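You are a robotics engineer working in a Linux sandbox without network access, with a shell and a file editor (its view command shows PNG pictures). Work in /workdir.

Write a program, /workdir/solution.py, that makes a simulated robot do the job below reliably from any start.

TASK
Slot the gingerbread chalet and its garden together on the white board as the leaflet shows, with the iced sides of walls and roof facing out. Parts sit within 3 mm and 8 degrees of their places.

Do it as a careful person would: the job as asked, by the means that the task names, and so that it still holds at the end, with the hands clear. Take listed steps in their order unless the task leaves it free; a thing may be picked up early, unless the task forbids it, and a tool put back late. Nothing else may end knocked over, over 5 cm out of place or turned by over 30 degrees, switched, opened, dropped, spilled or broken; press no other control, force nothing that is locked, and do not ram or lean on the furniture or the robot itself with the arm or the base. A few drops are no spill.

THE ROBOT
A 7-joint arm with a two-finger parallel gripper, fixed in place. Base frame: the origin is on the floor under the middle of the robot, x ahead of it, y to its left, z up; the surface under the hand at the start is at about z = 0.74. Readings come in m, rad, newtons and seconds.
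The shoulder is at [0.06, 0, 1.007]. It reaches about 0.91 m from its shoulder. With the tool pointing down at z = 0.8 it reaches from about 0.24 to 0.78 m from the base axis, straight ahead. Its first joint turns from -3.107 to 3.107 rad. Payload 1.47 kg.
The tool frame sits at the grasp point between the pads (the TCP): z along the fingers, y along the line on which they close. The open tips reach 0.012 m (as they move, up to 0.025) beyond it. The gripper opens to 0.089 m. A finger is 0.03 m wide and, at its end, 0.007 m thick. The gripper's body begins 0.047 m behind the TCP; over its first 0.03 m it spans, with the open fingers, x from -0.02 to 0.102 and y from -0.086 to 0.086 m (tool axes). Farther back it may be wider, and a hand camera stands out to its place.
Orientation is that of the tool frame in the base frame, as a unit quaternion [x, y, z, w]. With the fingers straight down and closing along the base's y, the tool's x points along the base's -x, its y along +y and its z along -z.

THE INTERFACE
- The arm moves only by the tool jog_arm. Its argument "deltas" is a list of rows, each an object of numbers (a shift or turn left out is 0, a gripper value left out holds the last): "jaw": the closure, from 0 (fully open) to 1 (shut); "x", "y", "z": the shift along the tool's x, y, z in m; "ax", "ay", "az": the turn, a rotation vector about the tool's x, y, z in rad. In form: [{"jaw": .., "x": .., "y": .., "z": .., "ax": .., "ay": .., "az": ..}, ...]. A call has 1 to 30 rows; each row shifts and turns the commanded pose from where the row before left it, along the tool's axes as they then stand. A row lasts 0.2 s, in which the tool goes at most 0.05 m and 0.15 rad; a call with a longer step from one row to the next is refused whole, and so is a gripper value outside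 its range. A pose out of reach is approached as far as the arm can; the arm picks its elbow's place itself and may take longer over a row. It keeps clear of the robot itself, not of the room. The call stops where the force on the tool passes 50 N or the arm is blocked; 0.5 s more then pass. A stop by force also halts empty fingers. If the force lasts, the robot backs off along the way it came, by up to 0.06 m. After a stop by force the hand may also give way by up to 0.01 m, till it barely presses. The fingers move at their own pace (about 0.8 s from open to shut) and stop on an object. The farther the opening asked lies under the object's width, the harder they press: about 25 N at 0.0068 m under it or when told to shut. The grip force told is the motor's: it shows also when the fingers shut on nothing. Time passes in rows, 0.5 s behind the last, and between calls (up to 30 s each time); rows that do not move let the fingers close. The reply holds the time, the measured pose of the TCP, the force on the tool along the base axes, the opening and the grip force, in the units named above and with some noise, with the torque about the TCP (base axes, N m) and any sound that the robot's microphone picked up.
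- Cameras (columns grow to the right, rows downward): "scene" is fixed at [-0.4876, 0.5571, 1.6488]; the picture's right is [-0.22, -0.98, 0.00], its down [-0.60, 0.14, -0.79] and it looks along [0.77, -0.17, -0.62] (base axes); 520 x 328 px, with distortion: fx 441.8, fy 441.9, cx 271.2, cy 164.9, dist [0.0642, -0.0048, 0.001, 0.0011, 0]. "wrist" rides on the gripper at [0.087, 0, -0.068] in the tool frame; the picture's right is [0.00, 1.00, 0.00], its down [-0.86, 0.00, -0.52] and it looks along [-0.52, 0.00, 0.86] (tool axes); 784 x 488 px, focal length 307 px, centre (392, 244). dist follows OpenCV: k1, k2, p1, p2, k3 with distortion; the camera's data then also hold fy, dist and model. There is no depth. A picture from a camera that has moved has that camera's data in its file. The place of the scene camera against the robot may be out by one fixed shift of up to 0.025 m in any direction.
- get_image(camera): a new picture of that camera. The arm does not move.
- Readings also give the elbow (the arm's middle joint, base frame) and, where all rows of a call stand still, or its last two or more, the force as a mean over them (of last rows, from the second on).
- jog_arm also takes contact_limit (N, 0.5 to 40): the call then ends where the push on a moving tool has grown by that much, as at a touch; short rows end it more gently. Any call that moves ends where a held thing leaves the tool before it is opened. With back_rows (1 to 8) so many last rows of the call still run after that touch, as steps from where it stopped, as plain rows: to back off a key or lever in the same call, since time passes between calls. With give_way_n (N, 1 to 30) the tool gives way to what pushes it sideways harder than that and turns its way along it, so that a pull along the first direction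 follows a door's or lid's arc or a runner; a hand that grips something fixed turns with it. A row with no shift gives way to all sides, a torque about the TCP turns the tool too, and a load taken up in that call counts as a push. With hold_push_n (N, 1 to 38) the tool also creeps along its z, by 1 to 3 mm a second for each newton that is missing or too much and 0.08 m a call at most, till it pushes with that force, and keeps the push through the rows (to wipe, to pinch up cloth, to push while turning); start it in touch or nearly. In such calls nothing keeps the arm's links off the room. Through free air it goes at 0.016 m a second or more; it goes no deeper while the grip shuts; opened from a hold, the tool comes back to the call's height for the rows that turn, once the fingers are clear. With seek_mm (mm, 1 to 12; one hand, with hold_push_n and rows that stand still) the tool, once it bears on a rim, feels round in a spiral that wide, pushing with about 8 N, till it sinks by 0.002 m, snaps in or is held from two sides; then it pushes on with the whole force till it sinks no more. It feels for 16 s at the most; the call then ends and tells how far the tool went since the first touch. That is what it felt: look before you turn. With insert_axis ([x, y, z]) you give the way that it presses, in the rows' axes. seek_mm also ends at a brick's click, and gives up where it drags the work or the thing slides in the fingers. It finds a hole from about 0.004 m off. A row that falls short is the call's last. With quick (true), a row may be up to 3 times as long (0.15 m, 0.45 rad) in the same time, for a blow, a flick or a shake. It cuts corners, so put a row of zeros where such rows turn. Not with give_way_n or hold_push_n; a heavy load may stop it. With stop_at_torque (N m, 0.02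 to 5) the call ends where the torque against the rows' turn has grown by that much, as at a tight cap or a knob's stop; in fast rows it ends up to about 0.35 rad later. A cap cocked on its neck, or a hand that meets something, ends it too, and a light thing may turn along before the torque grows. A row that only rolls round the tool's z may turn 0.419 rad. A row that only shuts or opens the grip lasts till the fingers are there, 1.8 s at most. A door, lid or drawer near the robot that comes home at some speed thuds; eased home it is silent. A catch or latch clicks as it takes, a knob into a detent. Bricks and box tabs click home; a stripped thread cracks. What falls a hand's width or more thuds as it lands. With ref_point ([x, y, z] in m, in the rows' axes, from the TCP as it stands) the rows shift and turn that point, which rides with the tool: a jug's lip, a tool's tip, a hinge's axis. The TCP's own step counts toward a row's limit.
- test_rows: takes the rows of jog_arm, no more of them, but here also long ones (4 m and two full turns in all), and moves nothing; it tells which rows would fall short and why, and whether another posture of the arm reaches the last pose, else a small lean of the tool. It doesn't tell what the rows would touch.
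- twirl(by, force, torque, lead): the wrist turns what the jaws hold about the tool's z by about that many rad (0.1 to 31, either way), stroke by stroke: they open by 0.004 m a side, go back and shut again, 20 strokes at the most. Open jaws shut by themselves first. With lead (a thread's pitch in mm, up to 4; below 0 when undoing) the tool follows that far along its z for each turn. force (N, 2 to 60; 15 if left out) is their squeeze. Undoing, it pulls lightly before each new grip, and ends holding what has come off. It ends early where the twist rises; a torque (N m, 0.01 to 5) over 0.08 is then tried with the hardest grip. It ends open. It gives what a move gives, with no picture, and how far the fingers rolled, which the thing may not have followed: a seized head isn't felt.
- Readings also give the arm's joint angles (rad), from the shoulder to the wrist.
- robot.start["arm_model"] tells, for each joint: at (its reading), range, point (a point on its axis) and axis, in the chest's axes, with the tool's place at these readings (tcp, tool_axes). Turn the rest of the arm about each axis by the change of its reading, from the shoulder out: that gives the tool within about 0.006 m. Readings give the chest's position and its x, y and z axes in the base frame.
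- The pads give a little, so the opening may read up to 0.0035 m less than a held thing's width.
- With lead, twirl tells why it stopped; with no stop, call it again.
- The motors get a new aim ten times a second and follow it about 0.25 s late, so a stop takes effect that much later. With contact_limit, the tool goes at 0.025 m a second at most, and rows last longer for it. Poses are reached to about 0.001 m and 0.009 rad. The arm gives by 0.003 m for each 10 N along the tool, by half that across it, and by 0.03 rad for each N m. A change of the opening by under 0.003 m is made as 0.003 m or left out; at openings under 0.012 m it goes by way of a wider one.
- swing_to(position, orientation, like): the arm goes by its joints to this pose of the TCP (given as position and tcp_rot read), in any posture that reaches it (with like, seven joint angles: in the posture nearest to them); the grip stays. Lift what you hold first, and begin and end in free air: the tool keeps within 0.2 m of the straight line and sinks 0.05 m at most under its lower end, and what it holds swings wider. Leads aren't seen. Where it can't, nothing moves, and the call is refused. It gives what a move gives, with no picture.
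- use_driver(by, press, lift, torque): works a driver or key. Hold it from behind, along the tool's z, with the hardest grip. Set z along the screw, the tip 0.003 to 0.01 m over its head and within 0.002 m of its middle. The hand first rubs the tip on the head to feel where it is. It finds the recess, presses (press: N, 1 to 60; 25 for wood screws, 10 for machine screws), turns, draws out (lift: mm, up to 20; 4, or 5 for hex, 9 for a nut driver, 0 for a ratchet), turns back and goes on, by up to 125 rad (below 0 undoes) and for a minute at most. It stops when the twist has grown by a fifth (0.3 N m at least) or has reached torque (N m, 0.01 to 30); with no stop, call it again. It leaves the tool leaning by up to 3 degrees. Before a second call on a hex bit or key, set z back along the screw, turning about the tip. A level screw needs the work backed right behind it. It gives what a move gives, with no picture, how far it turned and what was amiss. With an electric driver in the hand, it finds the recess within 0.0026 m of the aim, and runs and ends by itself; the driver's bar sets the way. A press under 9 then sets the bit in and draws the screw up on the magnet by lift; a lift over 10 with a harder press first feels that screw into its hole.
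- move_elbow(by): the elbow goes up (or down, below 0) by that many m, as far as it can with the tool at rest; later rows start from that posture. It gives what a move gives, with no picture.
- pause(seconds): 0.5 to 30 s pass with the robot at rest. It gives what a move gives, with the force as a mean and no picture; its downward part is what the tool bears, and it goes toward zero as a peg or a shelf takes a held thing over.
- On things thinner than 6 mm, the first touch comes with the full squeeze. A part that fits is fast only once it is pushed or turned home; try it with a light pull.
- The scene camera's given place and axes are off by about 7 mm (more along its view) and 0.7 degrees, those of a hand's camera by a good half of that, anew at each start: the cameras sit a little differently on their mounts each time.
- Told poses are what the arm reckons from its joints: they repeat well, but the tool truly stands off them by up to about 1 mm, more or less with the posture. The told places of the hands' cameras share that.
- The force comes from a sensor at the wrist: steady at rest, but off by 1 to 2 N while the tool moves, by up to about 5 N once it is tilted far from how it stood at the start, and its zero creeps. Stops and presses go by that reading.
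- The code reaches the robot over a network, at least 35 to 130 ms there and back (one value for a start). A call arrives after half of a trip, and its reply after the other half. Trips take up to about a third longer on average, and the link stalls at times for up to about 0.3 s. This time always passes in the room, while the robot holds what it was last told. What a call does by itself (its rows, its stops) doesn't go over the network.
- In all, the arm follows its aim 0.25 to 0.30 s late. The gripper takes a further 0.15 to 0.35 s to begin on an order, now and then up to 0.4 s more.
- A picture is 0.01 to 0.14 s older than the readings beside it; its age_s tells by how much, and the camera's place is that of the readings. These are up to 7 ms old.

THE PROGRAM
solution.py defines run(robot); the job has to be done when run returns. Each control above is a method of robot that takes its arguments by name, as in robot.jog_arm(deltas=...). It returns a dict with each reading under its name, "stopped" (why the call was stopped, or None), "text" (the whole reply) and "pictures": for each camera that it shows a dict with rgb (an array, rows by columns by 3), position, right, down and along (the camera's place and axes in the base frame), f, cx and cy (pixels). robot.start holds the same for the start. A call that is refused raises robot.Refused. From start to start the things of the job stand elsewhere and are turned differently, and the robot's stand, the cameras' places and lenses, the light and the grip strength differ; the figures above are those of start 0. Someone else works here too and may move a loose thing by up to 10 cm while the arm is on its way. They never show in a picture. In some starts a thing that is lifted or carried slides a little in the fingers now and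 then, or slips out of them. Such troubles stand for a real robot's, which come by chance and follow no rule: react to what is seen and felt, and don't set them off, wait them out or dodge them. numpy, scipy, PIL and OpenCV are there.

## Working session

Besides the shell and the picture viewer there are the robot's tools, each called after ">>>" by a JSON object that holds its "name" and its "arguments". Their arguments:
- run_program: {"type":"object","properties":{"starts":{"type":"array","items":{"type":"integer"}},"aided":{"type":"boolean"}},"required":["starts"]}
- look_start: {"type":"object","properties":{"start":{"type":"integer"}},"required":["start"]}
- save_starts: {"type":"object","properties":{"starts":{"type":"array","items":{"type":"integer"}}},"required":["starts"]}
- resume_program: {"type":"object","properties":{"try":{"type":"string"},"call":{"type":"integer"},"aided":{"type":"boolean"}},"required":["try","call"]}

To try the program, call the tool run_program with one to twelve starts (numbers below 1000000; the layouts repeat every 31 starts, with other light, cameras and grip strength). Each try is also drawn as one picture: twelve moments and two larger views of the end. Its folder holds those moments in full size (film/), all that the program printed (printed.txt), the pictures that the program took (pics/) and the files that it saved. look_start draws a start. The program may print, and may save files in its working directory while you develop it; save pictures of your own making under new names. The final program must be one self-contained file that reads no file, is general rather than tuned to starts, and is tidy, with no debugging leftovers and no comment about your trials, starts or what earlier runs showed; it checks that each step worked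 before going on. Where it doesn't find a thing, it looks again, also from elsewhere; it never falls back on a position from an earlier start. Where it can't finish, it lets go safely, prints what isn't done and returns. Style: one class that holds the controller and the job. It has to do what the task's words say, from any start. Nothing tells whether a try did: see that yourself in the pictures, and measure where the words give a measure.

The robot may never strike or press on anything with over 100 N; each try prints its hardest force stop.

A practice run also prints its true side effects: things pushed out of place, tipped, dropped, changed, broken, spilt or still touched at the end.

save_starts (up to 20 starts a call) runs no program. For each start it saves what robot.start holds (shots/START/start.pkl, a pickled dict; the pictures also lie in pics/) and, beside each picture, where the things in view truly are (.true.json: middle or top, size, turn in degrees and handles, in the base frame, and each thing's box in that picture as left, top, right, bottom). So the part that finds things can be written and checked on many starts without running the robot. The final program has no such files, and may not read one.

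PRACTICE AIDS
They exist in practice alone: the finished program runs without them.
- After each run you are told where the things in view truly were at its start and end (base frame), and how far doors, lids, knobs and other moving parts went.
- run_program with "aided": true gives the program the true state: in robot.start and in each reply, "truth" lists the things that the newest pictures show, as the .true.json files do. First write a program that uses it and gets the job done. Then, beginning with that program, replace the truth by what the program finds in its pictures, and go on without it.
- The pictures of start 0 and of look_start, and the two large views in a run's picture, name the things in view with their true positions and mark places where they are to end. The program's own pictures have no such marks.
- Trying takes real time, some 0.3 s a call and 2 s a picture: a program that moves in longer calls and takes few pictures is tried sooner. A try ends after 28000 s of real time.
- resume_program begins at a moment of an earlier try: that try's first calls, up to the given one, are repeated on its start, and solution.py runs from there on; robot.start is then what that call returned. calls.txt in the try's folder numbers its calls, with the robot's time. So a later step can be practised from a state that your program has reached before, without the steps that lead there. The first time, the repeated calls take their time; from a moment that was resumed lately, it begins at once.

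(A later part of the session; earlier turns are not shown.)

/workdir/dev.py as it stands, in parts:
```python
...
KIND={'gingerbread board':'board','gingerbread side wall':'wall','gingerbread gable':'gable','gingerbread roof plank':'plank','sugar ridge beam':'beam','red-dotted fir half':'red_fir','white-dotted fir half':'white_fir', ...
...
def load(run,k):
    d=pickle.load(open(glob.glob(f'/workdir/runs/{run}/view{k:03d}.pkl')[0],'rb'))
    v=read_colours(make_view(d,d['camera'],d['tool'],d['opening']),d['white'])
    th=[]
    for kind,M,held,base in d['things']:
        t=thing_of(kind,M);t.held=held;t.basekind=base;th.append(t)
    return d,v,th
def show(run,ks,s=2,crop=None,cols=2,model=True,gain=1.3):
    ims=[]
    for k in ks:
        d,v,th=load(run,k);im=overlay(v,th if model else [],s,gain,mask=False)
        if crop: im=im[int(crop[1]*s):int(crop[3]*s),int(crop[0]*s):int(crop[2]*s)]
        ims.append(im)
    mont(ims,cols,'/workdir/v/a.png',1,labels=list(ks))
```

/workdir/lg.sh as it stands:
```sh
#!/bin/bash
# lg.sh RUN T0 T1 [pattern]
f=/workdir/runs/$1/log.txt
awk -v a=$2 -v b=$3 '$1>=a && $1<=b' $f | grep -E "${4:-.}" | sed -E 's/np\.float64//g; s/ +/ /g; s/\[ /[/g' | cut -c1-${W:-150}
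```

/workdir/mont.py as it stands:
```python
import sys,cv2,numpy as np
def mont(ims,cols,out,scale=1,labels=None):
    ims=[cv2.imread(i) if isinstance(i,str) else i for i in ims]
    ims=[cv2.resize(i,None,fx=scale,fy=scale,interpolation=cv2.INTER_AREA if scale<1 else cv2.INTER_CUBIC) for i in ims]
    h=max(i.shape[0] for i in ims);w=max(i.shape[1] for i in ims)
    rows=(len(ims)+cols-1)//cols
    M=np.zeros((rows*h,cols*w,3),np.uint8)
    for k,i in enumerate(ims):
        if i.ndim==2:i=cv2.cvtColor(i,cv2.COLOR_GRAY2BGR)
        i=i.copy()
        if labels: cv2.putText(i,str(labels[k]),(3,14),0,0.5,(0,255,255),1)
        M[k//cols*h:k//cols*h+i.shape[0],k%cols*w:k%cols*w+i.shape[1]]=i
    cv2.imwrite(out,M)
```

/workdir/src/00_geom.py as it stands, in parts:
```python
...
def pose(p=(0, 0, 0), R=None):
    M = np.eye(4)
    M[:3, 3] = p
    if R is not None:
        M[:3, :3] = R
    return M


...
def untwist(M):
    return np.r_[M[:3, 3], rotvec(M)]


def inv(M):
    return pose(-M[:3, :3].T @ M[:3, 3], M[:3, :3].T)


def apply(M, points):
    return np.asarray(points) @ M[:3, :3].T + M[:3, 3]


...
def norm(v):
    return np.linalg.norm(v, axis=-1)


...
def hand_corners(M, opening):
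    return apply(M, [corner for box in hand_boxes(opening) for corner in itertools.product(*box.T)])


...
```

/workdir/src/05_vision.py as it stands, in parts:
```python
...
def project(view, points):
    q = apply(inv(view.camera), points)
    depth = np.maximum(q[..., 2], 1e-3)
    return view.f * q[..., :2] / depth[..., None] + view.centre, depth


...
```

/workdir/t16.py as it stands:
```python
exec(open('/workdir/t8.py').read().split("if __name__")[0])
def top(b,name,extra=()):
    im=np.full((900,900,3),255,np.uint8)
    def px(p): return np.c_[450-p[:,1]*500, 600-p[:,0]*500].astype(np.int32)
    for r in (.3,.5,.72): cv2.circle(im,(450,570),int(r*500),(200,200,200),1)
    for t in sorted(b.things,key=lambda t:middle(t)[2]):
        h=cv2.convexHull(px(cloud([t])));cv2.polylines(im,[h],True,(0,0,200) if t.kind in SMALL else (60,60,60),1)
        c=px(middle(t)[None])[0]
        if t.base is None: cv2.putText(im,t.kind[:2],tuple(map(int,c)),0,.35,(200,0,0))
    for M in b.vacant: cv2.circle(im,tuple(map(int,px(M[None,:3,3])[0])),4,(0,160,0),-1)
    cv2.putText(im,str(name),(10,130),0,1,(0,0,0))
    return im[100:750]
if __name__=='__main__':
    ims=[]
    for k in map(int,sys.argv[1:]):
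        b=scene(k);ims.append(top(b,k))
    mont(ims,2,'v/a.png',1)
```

View /workdir/v/a.png

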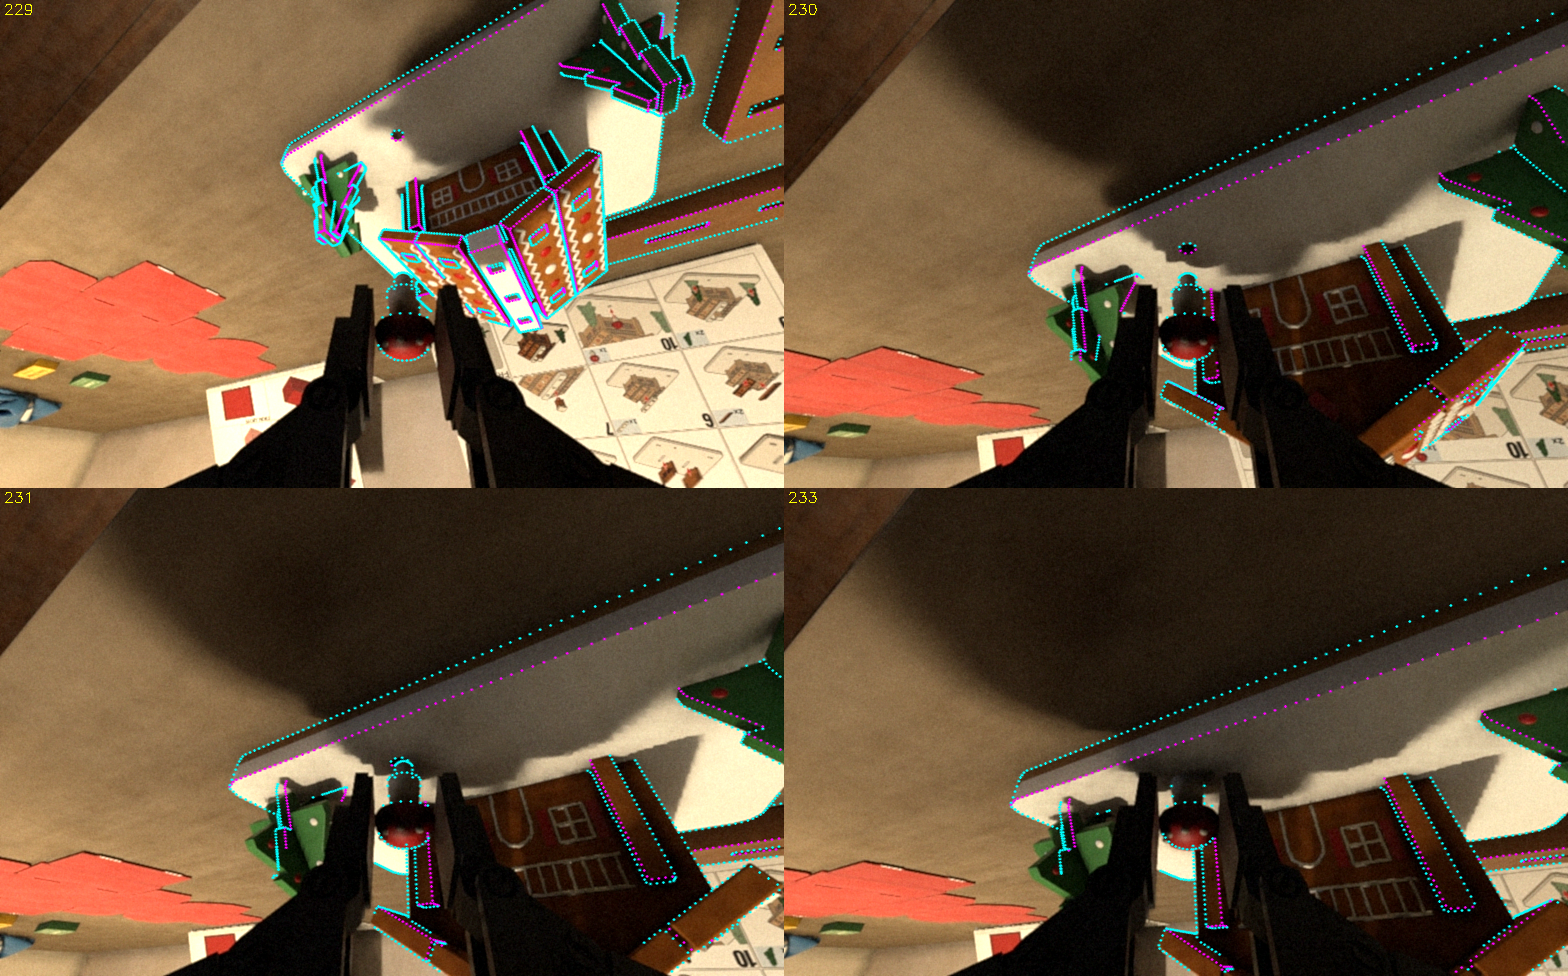

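```bash
cd /workdir && W=150 ./lg.sh 029_start23 2627.9 2665 | head -14; awk '{print}' runs/029_start23/calls.txt | grep -E " 26(2[4-9]|[3-5][0-9])\." | cut -c1-170 | head -14; python3 -c "
from dev import *
d,v,th=load('029_start23',210)
w=[t for t in th if t.kind=='white_fir' and abs(t.pose[1,3]-.26)<.05][0]
print(d['opening'],untwist(inv(w.pose)@d['tool'])); print(apply(inv(w.pose),hand_corners(d['tool'],d['opening'])[:8])*1000)
"
```

```text
2639.2 creep 36.49 [-0.28 0.12 0. ] [0. 0. 0.] 27.0 m
2640.0 creep 35.49 [-0.09 0.43 0. ] [0.33 -0.13 -0.18] 26.8 
2641.8 creep 35.59 [-0.09 0.43 0. ] [0.14 -0.07 -0.15] 26.5 m
2642.6 creep 33.79 [-0. -0.27 -0. ] [0.14 0.11 0.29] 27.3 
2643.4 creep 32.79 [-0.41 -0.26 0. ] [0.11 -0.01 0.03] 26.6 
2644.2 creep 31.79 [-0.22 -0.46 -0. ] [-0.11 -0.01 0.02] 26.9 
2646.1 creep 31.38 [0.28 -0.15 -0. ] [0.01 -0.26 -0.47] 26.6 m
2647.9 creep 30.28 [0.17 -0.15 -0. ] [-0.31 -0.05 -0.65] 26.5 m
2648.7 creep 29.19 [0.06 0.06 -0. ] [-0.29 -0.11 -0.08] 26.4 
2650.6 creep 28.29 [0.05 0.06 -0. ] [-0.11 0.24 -0.2 ] 26.7 m
2651.4 creep 27.08 [0.14 -0.13 -0. ] [-0.01 0.07 0.28] 26.9 
2653.3 creep 26.19 [-0.16 0.17 0. ] [-0.22 -0.06 0.01] 26.7 m
2654.1 creep 26.09 [0.04 0.17 0. ] [0.14 -0.24 0.12] 27.0 
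2656.0 creep 25.09 [0.03 0.18 0. ] [0.12 -0.35 0.06] 27.4 m
2002 2624.5 s pause
2003 2624.6 s get_image
2004 2626.0 s jog_arm
2005 2627.8 s jog_arm
2006 2627.8 s get_image
2007 2629.9 s jog_arm
2008 2635.4 s jog_arm
2009 2636.5 s jog_arm
2010 2638.1 s jog_arm
2011 2639.2 s pause
2012 2640.0 s jog_arm
2013 2640.8 s jog_arm
2014 2641.8 s pause
2015 2642.6 s jog_arm
0.0456 [ 0.    0.03  0.07  1.56 -1.55  0.92]
[[30.75 30.32 58.36]
 [30.6  12.67 48.96]
 [23.25 30.34 58.45]
 [23.1  12.69 49.05]
 [31.05 15.74 85.72]
 [30.89 -1.91 76.31]
 [23.55 15.76 85.81]
 [23.4  -1.89 76.4 ]]
```

```bash
cd /workdir; W=165 ./lg.sh 029_start19 860 3400 "TROUBLE|PLAN|DOWN|PRESSED|DROP|confirm|GAVEUP|misfit" | awk '!($2=="confirm" && $4<0.9 && $3!="board")' | head -60
```

```text
876.3 DROP plank 13 17 [0.26 0.43 0.91]
876.3 TROUBLE test drop
1239.7 PLAN plank 3.18 6.0 [0. -0. 0.03 3.14 -0. 0. ] board
1284.9 confirm board 0.35 [0.23 0.4 0.75] [0. -0. 1.] err [-0.2 -0.5 0.7] tilt 0 yaw -42.0 None
1342.4 confirm plank 0.92 [0.29 0.38 0.82] [0. 0.5 0.87] err [0.1 -0.2 -0.5] tilt 28 yaw 138.0 None
1363.6 confirm plank 1.09 [0.21 0.46 0.82] [0. -0.51 0.86] err [0.1 -1.1 -0.3] tilt 28 yaw 138.0 board
1385.0 confirm board 0.4 [0.23 0.4 0.75] [0. -0. 1.] err [-0.1 -0.3 0.8] tilt 0 yaw -42.0 None
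1490.8 confirm board 0.59 [0.23 0.4 0.75] [0. -0. 1.] err [-0.4 -0.5 0.5] tilt 0 yaw -42.0 None
1510.6 confirm board 0.45 [0.23 0.4 0.75] [0. -0. 1.] err [-0.3 -0.4 0.5] tilt 0 yaw -42.0 None
1528.7 confirm board 0.52 [0.23 0.4 0.75] [-0. -0. 1.] err [-0.2 -0.4 1.1] tilt 0 yaw -42.0 None
1547.8 confirm board 0.41 [0.23 0.4 0.75] [0. -0. 1.] err [-0.1 -0.5 0.6] tilt 0 yaw -42.0 None
1565.6 confirm board 0.16 [0.26 0.44 0.75] [0.01 0.01 1. ] err [28.6 33.7 -0.6] tilt 0 yaw -42.0 None
1584.5 confirm board 0.14 [0.24 0.4 0.75] [-0. 0. 1.] err [6.2 -5.8 2.5] tilt 0 yaw -42.0 None
1618.5 DOWN plank [0. 0.] 3.91 short 6.0
1622.8 misfit plank [-1.11 0.64 0.81 -21.01 -5.31 -3.29] 194 [0.8, 0.75, 0.76, 0.72] err [1.2 -0.6 -0.8] tilt 46 yaw -42.0
1622.8 PLAN beam 1.58 0.0 [0. -0. 0.03 3.14 -0. -0. ] board
1650.7 DROP beam 3 13 [0.52 0.44 0.91]
1650.7 TROUBLE test drop
1671.3 confirm beam 1.21 [0.52 0.44 0.75] [0. 0.07 1. ] err [-0.1 -0.7 0.2] tilt 0 yaw 25.0 None
1671.3 PLAN beam 1.5 0.0 [-0. 0. 0.03 0. 3.14 0. ] board
1697.1 TROUBLE the beam is not where it was
1714.2 confirm beam 1.27 [0.49 0.48 0.75] [-0. -0. 1.] err [0.1 -1. 0.6] tilt 0 yaw 24.0 None
1714.2 PLAN beam 1.5 0.0 [0. 0. 0.03 0. 3.14 0. ] board
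1763.7 DOWN beam [0. 0.] 11.55 short 0.0
1771.4 DOWN beam [1. 0.] 12.53 short 0.0
1790.4 DOWN beam [-1. 0.] 12.51 short 0.0
1792.2 TROUBLE the beam does not go in
1831.7 PLAN beam 1.5 0.0 [0. 0. 0.03 0. 3.14 0. ] board
1886.3 DOWN beam [0. 0.] -1.89 short 0.0
1889.6 misfit beam [0.49 0.23 -1.08 11.7 0.48 -0.13] 174 [0.93, 0.93, 0.88, 0.83] err [-0.4 -0.3 1.1] tilt 0 yaw 138.0
1889.6 PLAN chimney 0.12 0.0 [0. 0. 0.04 -2.22 2.22 -0. ] board
1913.2 DROP chimney 1 8 [0.4 0.55 0.93]
1913.2 TROUBLE test drop
1929.8 confirm chimney 1.18 [0.4 0.52 0.75] [-1. 0. 0.07] err [-0.4 -0. -1. ] tilt 86 yaw -110.0 None
2030.8 confirm chimney 1.28 [0.42 0.27 0.75] [-1. 0. 0.07] err [-0.4 -0.6 -0.5] tilt 86 yaw -61.0 None
2030.8 PLAN chimney 8.24 0.0 [0.01 0. 0.04 -0. -2.62 -0. ] wall_rack
2087.3 DOWN chimney [0. 0.] 0.47 short 0.0
2090.8 misfit chimney [4.90e-01 2.90e-01 -1.40e-01 1.08e+01 -6.87e+00 -1.00e-02] 136 [0.93, 0.93, 0.51, 0.31] err [0.4 -1. -0.4] tilt 0 yaw -43.0
2090.8 PLAN chimney 0.0 0.0 [-0. 0. 0.04 2.22 2.22 -0. ] board
2134.3 DOWN chimney [0. 0.] -0.23 short 0.0
2137.4 misfit chimney [-0.09 0.78 -0.43 41.49 -4.53 1.02] 112 [0.97, 0.85, 0.83, 0.81] err [-0.4 -0.7 -0.6] tilt 0 yaw -42.0
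2167.5 PRESSED -0.7
2169.1 PLAN red_fir 0.0 0.0 [-0. -0. 0.05 0. 3.14 0. ] board
2193.9 DROP red_fir 4 8 [0.18 0.49 0.97]
2193.9 TROUBLE test drop
2250.9 confirm board 0.45 [0.23 0.4 0.75] [-0.02 -0. 1. ] err [0.6 -1.8 0.3] tilt 0 yaw -42.0 None
2268.4 confirm board 0.49 [0.23 0.4 0.75] [-0.02 -0. 1. ] err [0.7 -2.2 0.1] tilt 0 yaw -42.0 None
2423.9 confirm board 0.69 [0.23 0.4 0.75] [-0.02 -0. 1. ] err [0.5 -2. 0. ] tilt 0 yaw -42.0 None
2443.1 confirm board 0.42 [0.23 0.4 0.75] [-0.02 -0. 1. ] err [0.6 -2. 0.1] tilt 0 yaw -42.0 None
2481.3 confirm board 0.49 [0.23 0.4 0.75] [-0.02 -0. 1. ] err [0.9 -2. 0.2] tilt 0 yaw -42.0 None
2499.4 confirm board 0.38 [0.23 0.4 0.75] [-0.02 -0. 1. ] err [0.8 -2.1 0.2] tilt 0 yaw -42.0 None
2536.8 confirm board 0.32 [0.23 0.4 0.75] [-0.01 -0.01 1. ] err [1. -1.4 0.4] tilt 0 yaw -42.0 None
2575.8 confirm board 0.24 [0.26 0.44 0.75] [-0.01 0. 1. ] err [33.6 36.8 -0.9] tilt 0 yaw -42.0 None
2594.6 PLAN red_fir 0.14 0.0 [0. 0. 0.05 3.14 -0. -0. ] board
2660.6 DOWN red_fir [0. 0.] -1.67 short 0.0
2663.8 misfit red_fir [-0.51 -0.03 -0.97 -0.92 5.62 -4.08] 132 [0.93, 0.84, 0.84, 0.75] err [0.5 -0.4 0.9] tilt 0 yaw 138.0
2837.2 confirm board 0.61 [0.23 0.4 0.75] [-0.02 -0. 1. ] err [0.1 -1.6 0.4] tilt 0 yaw -42.0 None
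2856.9 confirm board 0.18 [0.23 0.44 0.75] [0. -0.01 1. ] err [0.3 37. -1.5] tilt 0 yaw -42.0 None
2897.3 confirm board 0.54 [0.23 0.4 0.75] [-0.02 -0.01 1. ] err [0.3 -1.5 0.5] tilt 0 yaw -42.0 None
2916.5 confirm board 0.43 [0.23 0.4 0.75] [-0.01 -0. 1. ] err [0.2 -1.5 0.3] tilt 0 yaw -42.0 None
```

```bash
cd /workdir && W=165 ./lg.sh 029_start19 1239 1285 | grep -v -E "creep|clasp" | tail -16; W=100 ./lg.sh 029_start19 2230 2251 view; W=100 ./lg.sh 029_start19 1547 1566 view;  W=100 ./lg.sh 029_start19 876 900 "view|confirm"; cat t15.py | head -30
```

```text
1254.0 track plank [0.16 0.01 -0. 2.03 2.25 0.44] 192 0.89 True
1254.0 pick err [0. -1.3 -0.2] tilt 0 yaw 44.0
1268.3 view 147
1268.3 grip [0.14 0.27 -0.16 1.45 -4.76 -0.66] 143 0.82 0.96 -0.16
1268.3 track board [-0.55 0.59 0.21 -6.52 -6.71 2.06] 620 0.62 True
1268.3 anchor [0.09 -0.25 0.01 -1.12 0.21 -1.18] 113 0.57
1268.3 held err [0. -0.8 -0.2] tilt 28 yaw -42.0 board err [-0.3 0.3 1. ] tilt 0 yaw -42.0 to go [-1.11 -11.18 51.42 8.01 3.29 1.04]
1270.4 view 148
1270.4 grip [0.08 0.01 -0.12 1.33 1.17 -0.2 ] 143 0.89 0.93 -0.16
1270.4 track board [-0.21 -0.3 0.71 -5.08 -1.49 -1.48] 575 0.56 False
1270.4 track board [-0.2 -0.3 0.85 -4.97 -2.28 -1.38] 573 0.57 False
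1274.4 view 149
1278.3 view 150
1280.4 view 151
1284.9 view 152
1284.9 confirm board 0.35 [0.23 0.4 0.75] [0. -0. 1.] err [-0.2 -0.5 0.7] tilt 0 yaw -42.0 None
2232.6 view 280
2235.5 view 281
2240.4 view 282
2244.3 view 283
2246.4 view 284
2250.9 view 285
1547.8 view 208
1555.1 view 209
1559.0 view 210
1561.1 view 211
1565.6 view 212
884.0 view 77
887.7 view 78
889.8 view 79
894.3 view 80
894.3 confirm plank 0.59 [0.28 0.41 0.84] [-0.04 0.49 0.87] err [11.5 -14.4 -6.1] tilt 9 yaw -58.0 N
exec(open('/workdir/dev.py').read())
C=[Record(**c) for c in pickle.load(open('cases.pkl','rb'))]
def setup(i):
    c=C[i];L=[load(c.run,k) for k in c.ks];return c,[l[1] for l in L],L[0][2]
if __name__=='__main__':
 for run in sys.argv[1:]:
  known=[]
  for i in [i for i,c in enumerate(C) if c.run=='027_start'+run]:
    c,V,th=setup(i);t0=time.time();ce=np.r_[c.tool[:2],th[0].pose[2,3]-.0165]
    s,T_=detect_loose(c.kind,V,ce,.14,th+known,[]);t1=time.time()
    e=norm(middle(T_[0])-c.truth['centre'])*1000 if T_ else -1
    if s>1: known+=T_;pickle.dump((T_[0].kind,T_[0].pose),open(f'/tmp/P{i}.pkl','wb'))
    s2=detect_loose(c.kind,V,ce,.14,th+known,[])[0] if s>1 else 0
    print(i,c.kind[:2],c.truth['tilt'],f'{t1-t0:.0f}s s{s:.2f} e{e:.0f} tilt{np.degrees(np.arccos(min(1,T_[0].pose[2,2]))) if T_ else 0:.0f} next{s2:.2f}',end=' | ',flush=True)
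```

```bash
cd /workdir && python3 -c "
from dev import *
show('029_start19',[77,79,148,284],s=1,cols=2)
"
```

```text
(no output)
```

View /workdir/v/a.png

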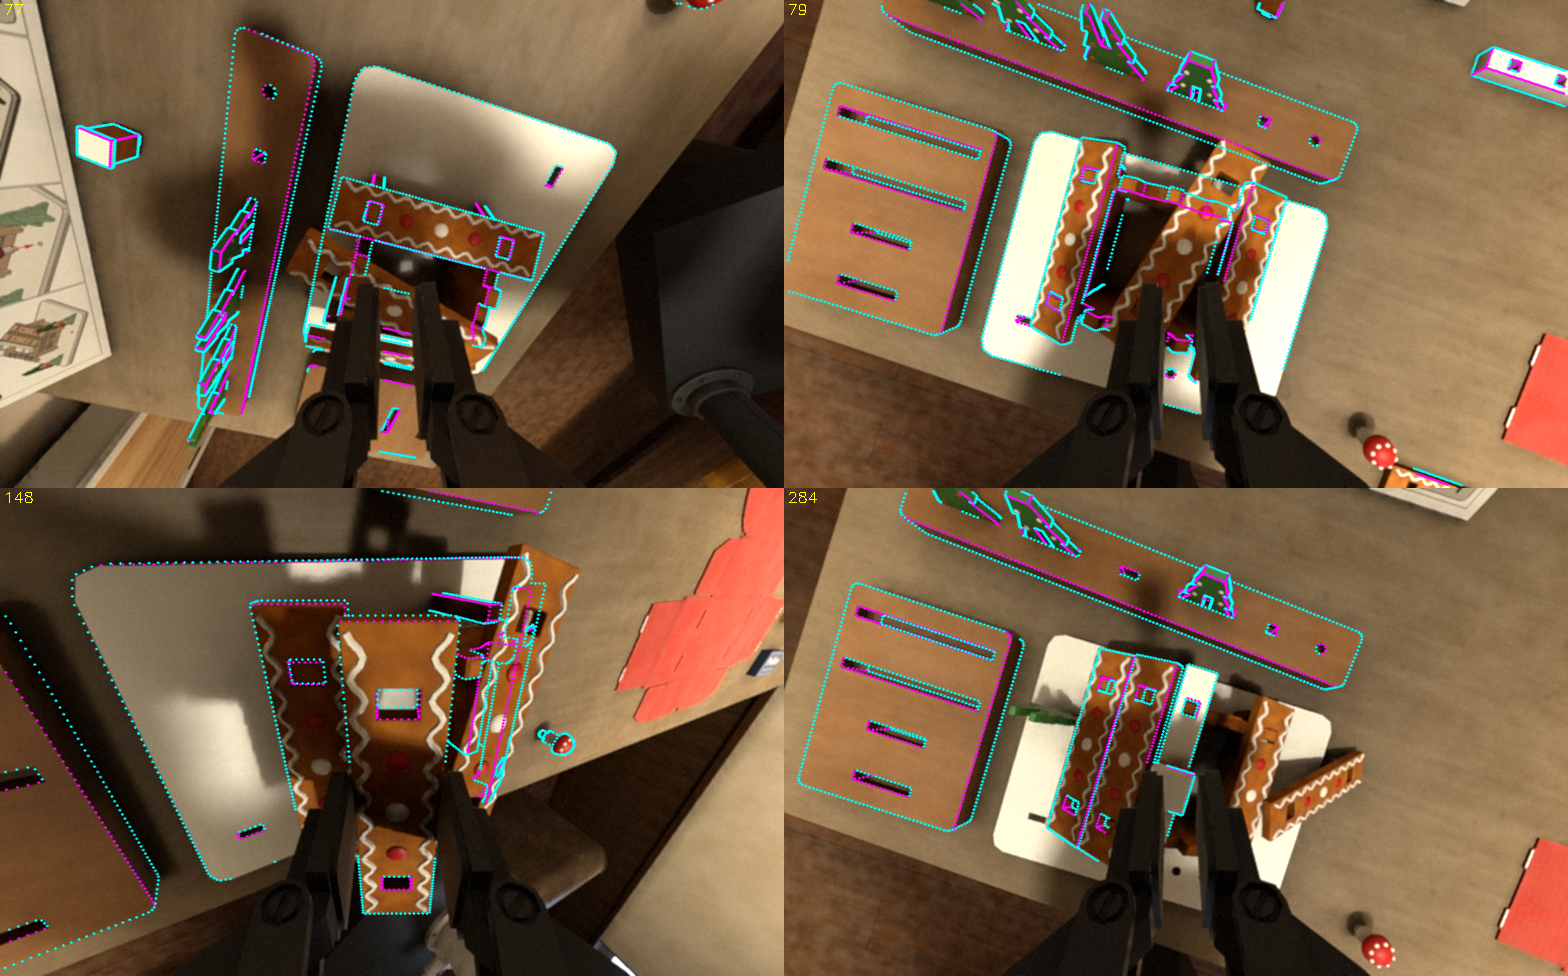

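```bash
cd /workdir && for x in "0 1085 1125" "11 461 500" "29 661 700" "5 978 1000" "5 1654 1680" "11 693 720" "29 888 915" "0 1656 1680"; do set -- $x; echo "== $x: $(W=40 ./lg.sh 029_start$1 $2 $3 ' view' | head -4 | awk '{printf "%s ", $3}') $(W=130 ./lg.sh 029_start$1 $2 $3 'DROP|confirm' | head -2 | tr '\n' '|')"; done; cat t19.py; cat mont.py | head -20
```

```text
== 0 1085 1125: 88 89 90 91  1085.0 DROP plank 6 14 [0.55 0.18 0.91]|1103.9 confirm plank 0.93 [0.56 0.17 0.75] [-0. 0.21 0.98] err [0.2 0.1 -2.9] tilt 33 yaw 103.0 None|
== 11 461 500: 43 44 45 46  461.5 DROP plank 12 18 [0.41 0.36 0.91]|480.3 confirm plank 1.12 [0.41 0.33 0.81] [0.7 0.56 0.45] err [0.8 -0.5 0.5] tilt 63 yaw 137.0 None|
== 29 661 700: 67 68 69 70  661.0 DROP plank 11 15 [0.52 0.08 0.91]|686.0 confirm plank 1.21 [0.55 0.06 0.81] [-0.71 0.1 0.7 ] err [-0.1 0.3 0.5] tilt 46 yaw -77.0 None|
== 5 978 1000: 83 84 85 86  978.4 DROP beam 2 12 [0.61 0.29 0.91]|998.9 confirm beam 0.85 [0.64 0.28 0.75] [-0.01 0.05 1. ] err [0.1 -0.4 4.1] tilt 90 yaw -28.0 None|
== 5 1654 1680: 209 210 211 212  1674.3 confirm red_fir 0.16 [0.35 0.5 0.76] [-0.61 0.79 0.03] err [-3.6 -8.6 -21.5] tilt 1 yaw -46.0 None|
== 11 693 720: 69 70 71 72  708.9 confirm red_fir 0.1 [0.26 0.38 0.76] [-0.04 1. -0.03] err [-8.8 -3.9 -33.9] tilt 1 yaw -45.0 None|
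== 29 888 915: 93 94 95 96  906.5 confirm red_fir 0.12 [0.46 0.17 0.8 ] [0.35 0.86 0.36] err [3.8 -5. 12.4] tilt 0 yaw -89.0 None|
== 0 1656 1680: 146 147 148 149  1673.9 confirm white_fir 0.66 [0.46 0.21 0.76] [0.19 0.98 -0.03] err [-0.9 -8.6 -11.5] tilt 103 yaw 75.0 None|
exec(open('/workdir/t16.py').read().split("if __name__=='__main__':\n    ims")[0])
import os
C=[Record(**c) for c in pickle.load(open('cases.pkl','rb'))]
def case(i):
    c=C[i];L=[load(c.run,k) for k in c.ks];V=[l[1] for l in L];th=L[0][2]
    kind,M=pickle.load(open(f'/tmp/P{i}.pkl','rb'));p=thing_of(kind,M)
    roots={t.kind:t for t in th if t.kind in('board','wall_rack','fir_rack')}
    for t in th:
        if t.basekind: t.base=roots[t.basekind];t.seat=inv(t.base.pose)@t.pose
    b=dry(th+[p],f'{i} {kind[:2]} t{c.truth["tilt"]}');b.board=roots['board'];b.table=b.board.pose[2,3]-.0165
    s0=scene(int(c.run[9:]));b.vacant=[t.pose for t in s0.things if t.kind in LONG and not any(same(t,u) for u in th)]
    if kind=='plank':
        n,iced=icing_on(p,1,V,th);p.face_down=not iced;b.line+=f'n{n} r{icing_on.last:.1f} '
    return b,p
if __name__=='__main__':
  for i in map(int,sys.argv[1:]):
    if not os.path.exists(f'/tmp/P{i}.pkl'): continue
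    b,p=case(i);t0=time.time()
    loc=apply(inv(b.board.pose),middle(p))*1000;b.line+=f'{np.round(loc)} '
    if p.kind=='toadstool' or p.kind=='chimney':
        pass
    try:
        for _ in range(5):
            if p.base is b.board: break
            others=[t for t in b.things if t.kind==p.kind and t is not p and t.base is not b.board]
            b.advance(p.kind)
    except Trouble as e: b.line+='FAIL '+str(e)
    print(b.line,f'[{time.time()-t0:.0f}s]',flush=True)
import sys,cv2,numpy as np
def mont(ims,cols,out,scale=1,labels=None):
    ims=[cv2.imread(i) if isinstance(i,str) else i for i in ims]
    ims=[cv2.resize(i,None,fx=scale,fy=scale,interpolation=cv2.INTER_AREA if scale<1 else cv2.INTER_CUBIC) for i in ims]
    h=max(i.shape[0] for i in ims);w=max(i.shape[1] for i in ims)
    rows=(len(ims)+cols-1)//cols
    M=np.zeros((rows*h,cols*w,3),np.uint8)
    for k,i in enumerate(ims):
        if i.ndim==2:i=cv2.cvtColor(i,cv2.COLOR_GRAY2BGR)
        i=i.copy()
        if labels: cv2.putText(i,str(labels[k]),(3,14),0,0.5,(0,255,255),1)
        M[k//cols*h:k//cols*h+i.shape[0],k%cols*w:k%cols*w+i.shape[1]]=i
    cv2.imwrite(out,M)
```

```bash
cd /workdir && cat > t23.py <<'E'
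exec(open('/workdir/dev.py').read())
CASES=[('0',88,'plank'),('11',43,'plank'),('29',67,'plank'),('5',83,'beam'),('5',209,'red_fir'),('11',69,'red_fir'),('29',93,'red_fir'),('0',146,'white_fir'),('19',77,'plank')]
def get(i):
    r,k,kind=CASES[i];L=[load('029_start'+r,k+j) for j in range(4)];th=L[0][2]
    log=open(f'runs/029_start{r}/log.txt').read().split('\n')
    t=[float(l.split()[0]) for l in log if l.endswith(f'view {k}')][0]
    import re
    c=[l for l in log if ' confirm ' in l and float(l.split()[0])>t][0]
    num=lambda s:np.array(s.split(),float)
    b=re.findall(r'\[([^\]]*)\]',c);rough=num(b[0])-num(b[2])/1000
    name=[n for n,kk in KIND.items() if kk==kind][0]
    tr=min([t for l in L for t in l[0]['truth'] if t['name']==name],key=lambda t:norm(np.array(t['centre'])-rough))
    return kind,[l[1] for l in L],th,tr
if __name__=='__main__':
    ims=[]
    for i in range(8):
        kind,V,th,tr=get(i)
        for v in (V[0],V[2]):
            c=project(v,np.array(tr['centre']))[0]
            ims.append(cv2.getRectSubPix(np.clip(v.rgb[...,::-1]*1.3,0,255).astype(np.uint8),(260,220),tuple(map(float,c))))
    mont(ims,6,'v/a.png',1,labels=[i//2 for i in range(16)])
E
python3 t23.py
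```

```text
(no output)
```

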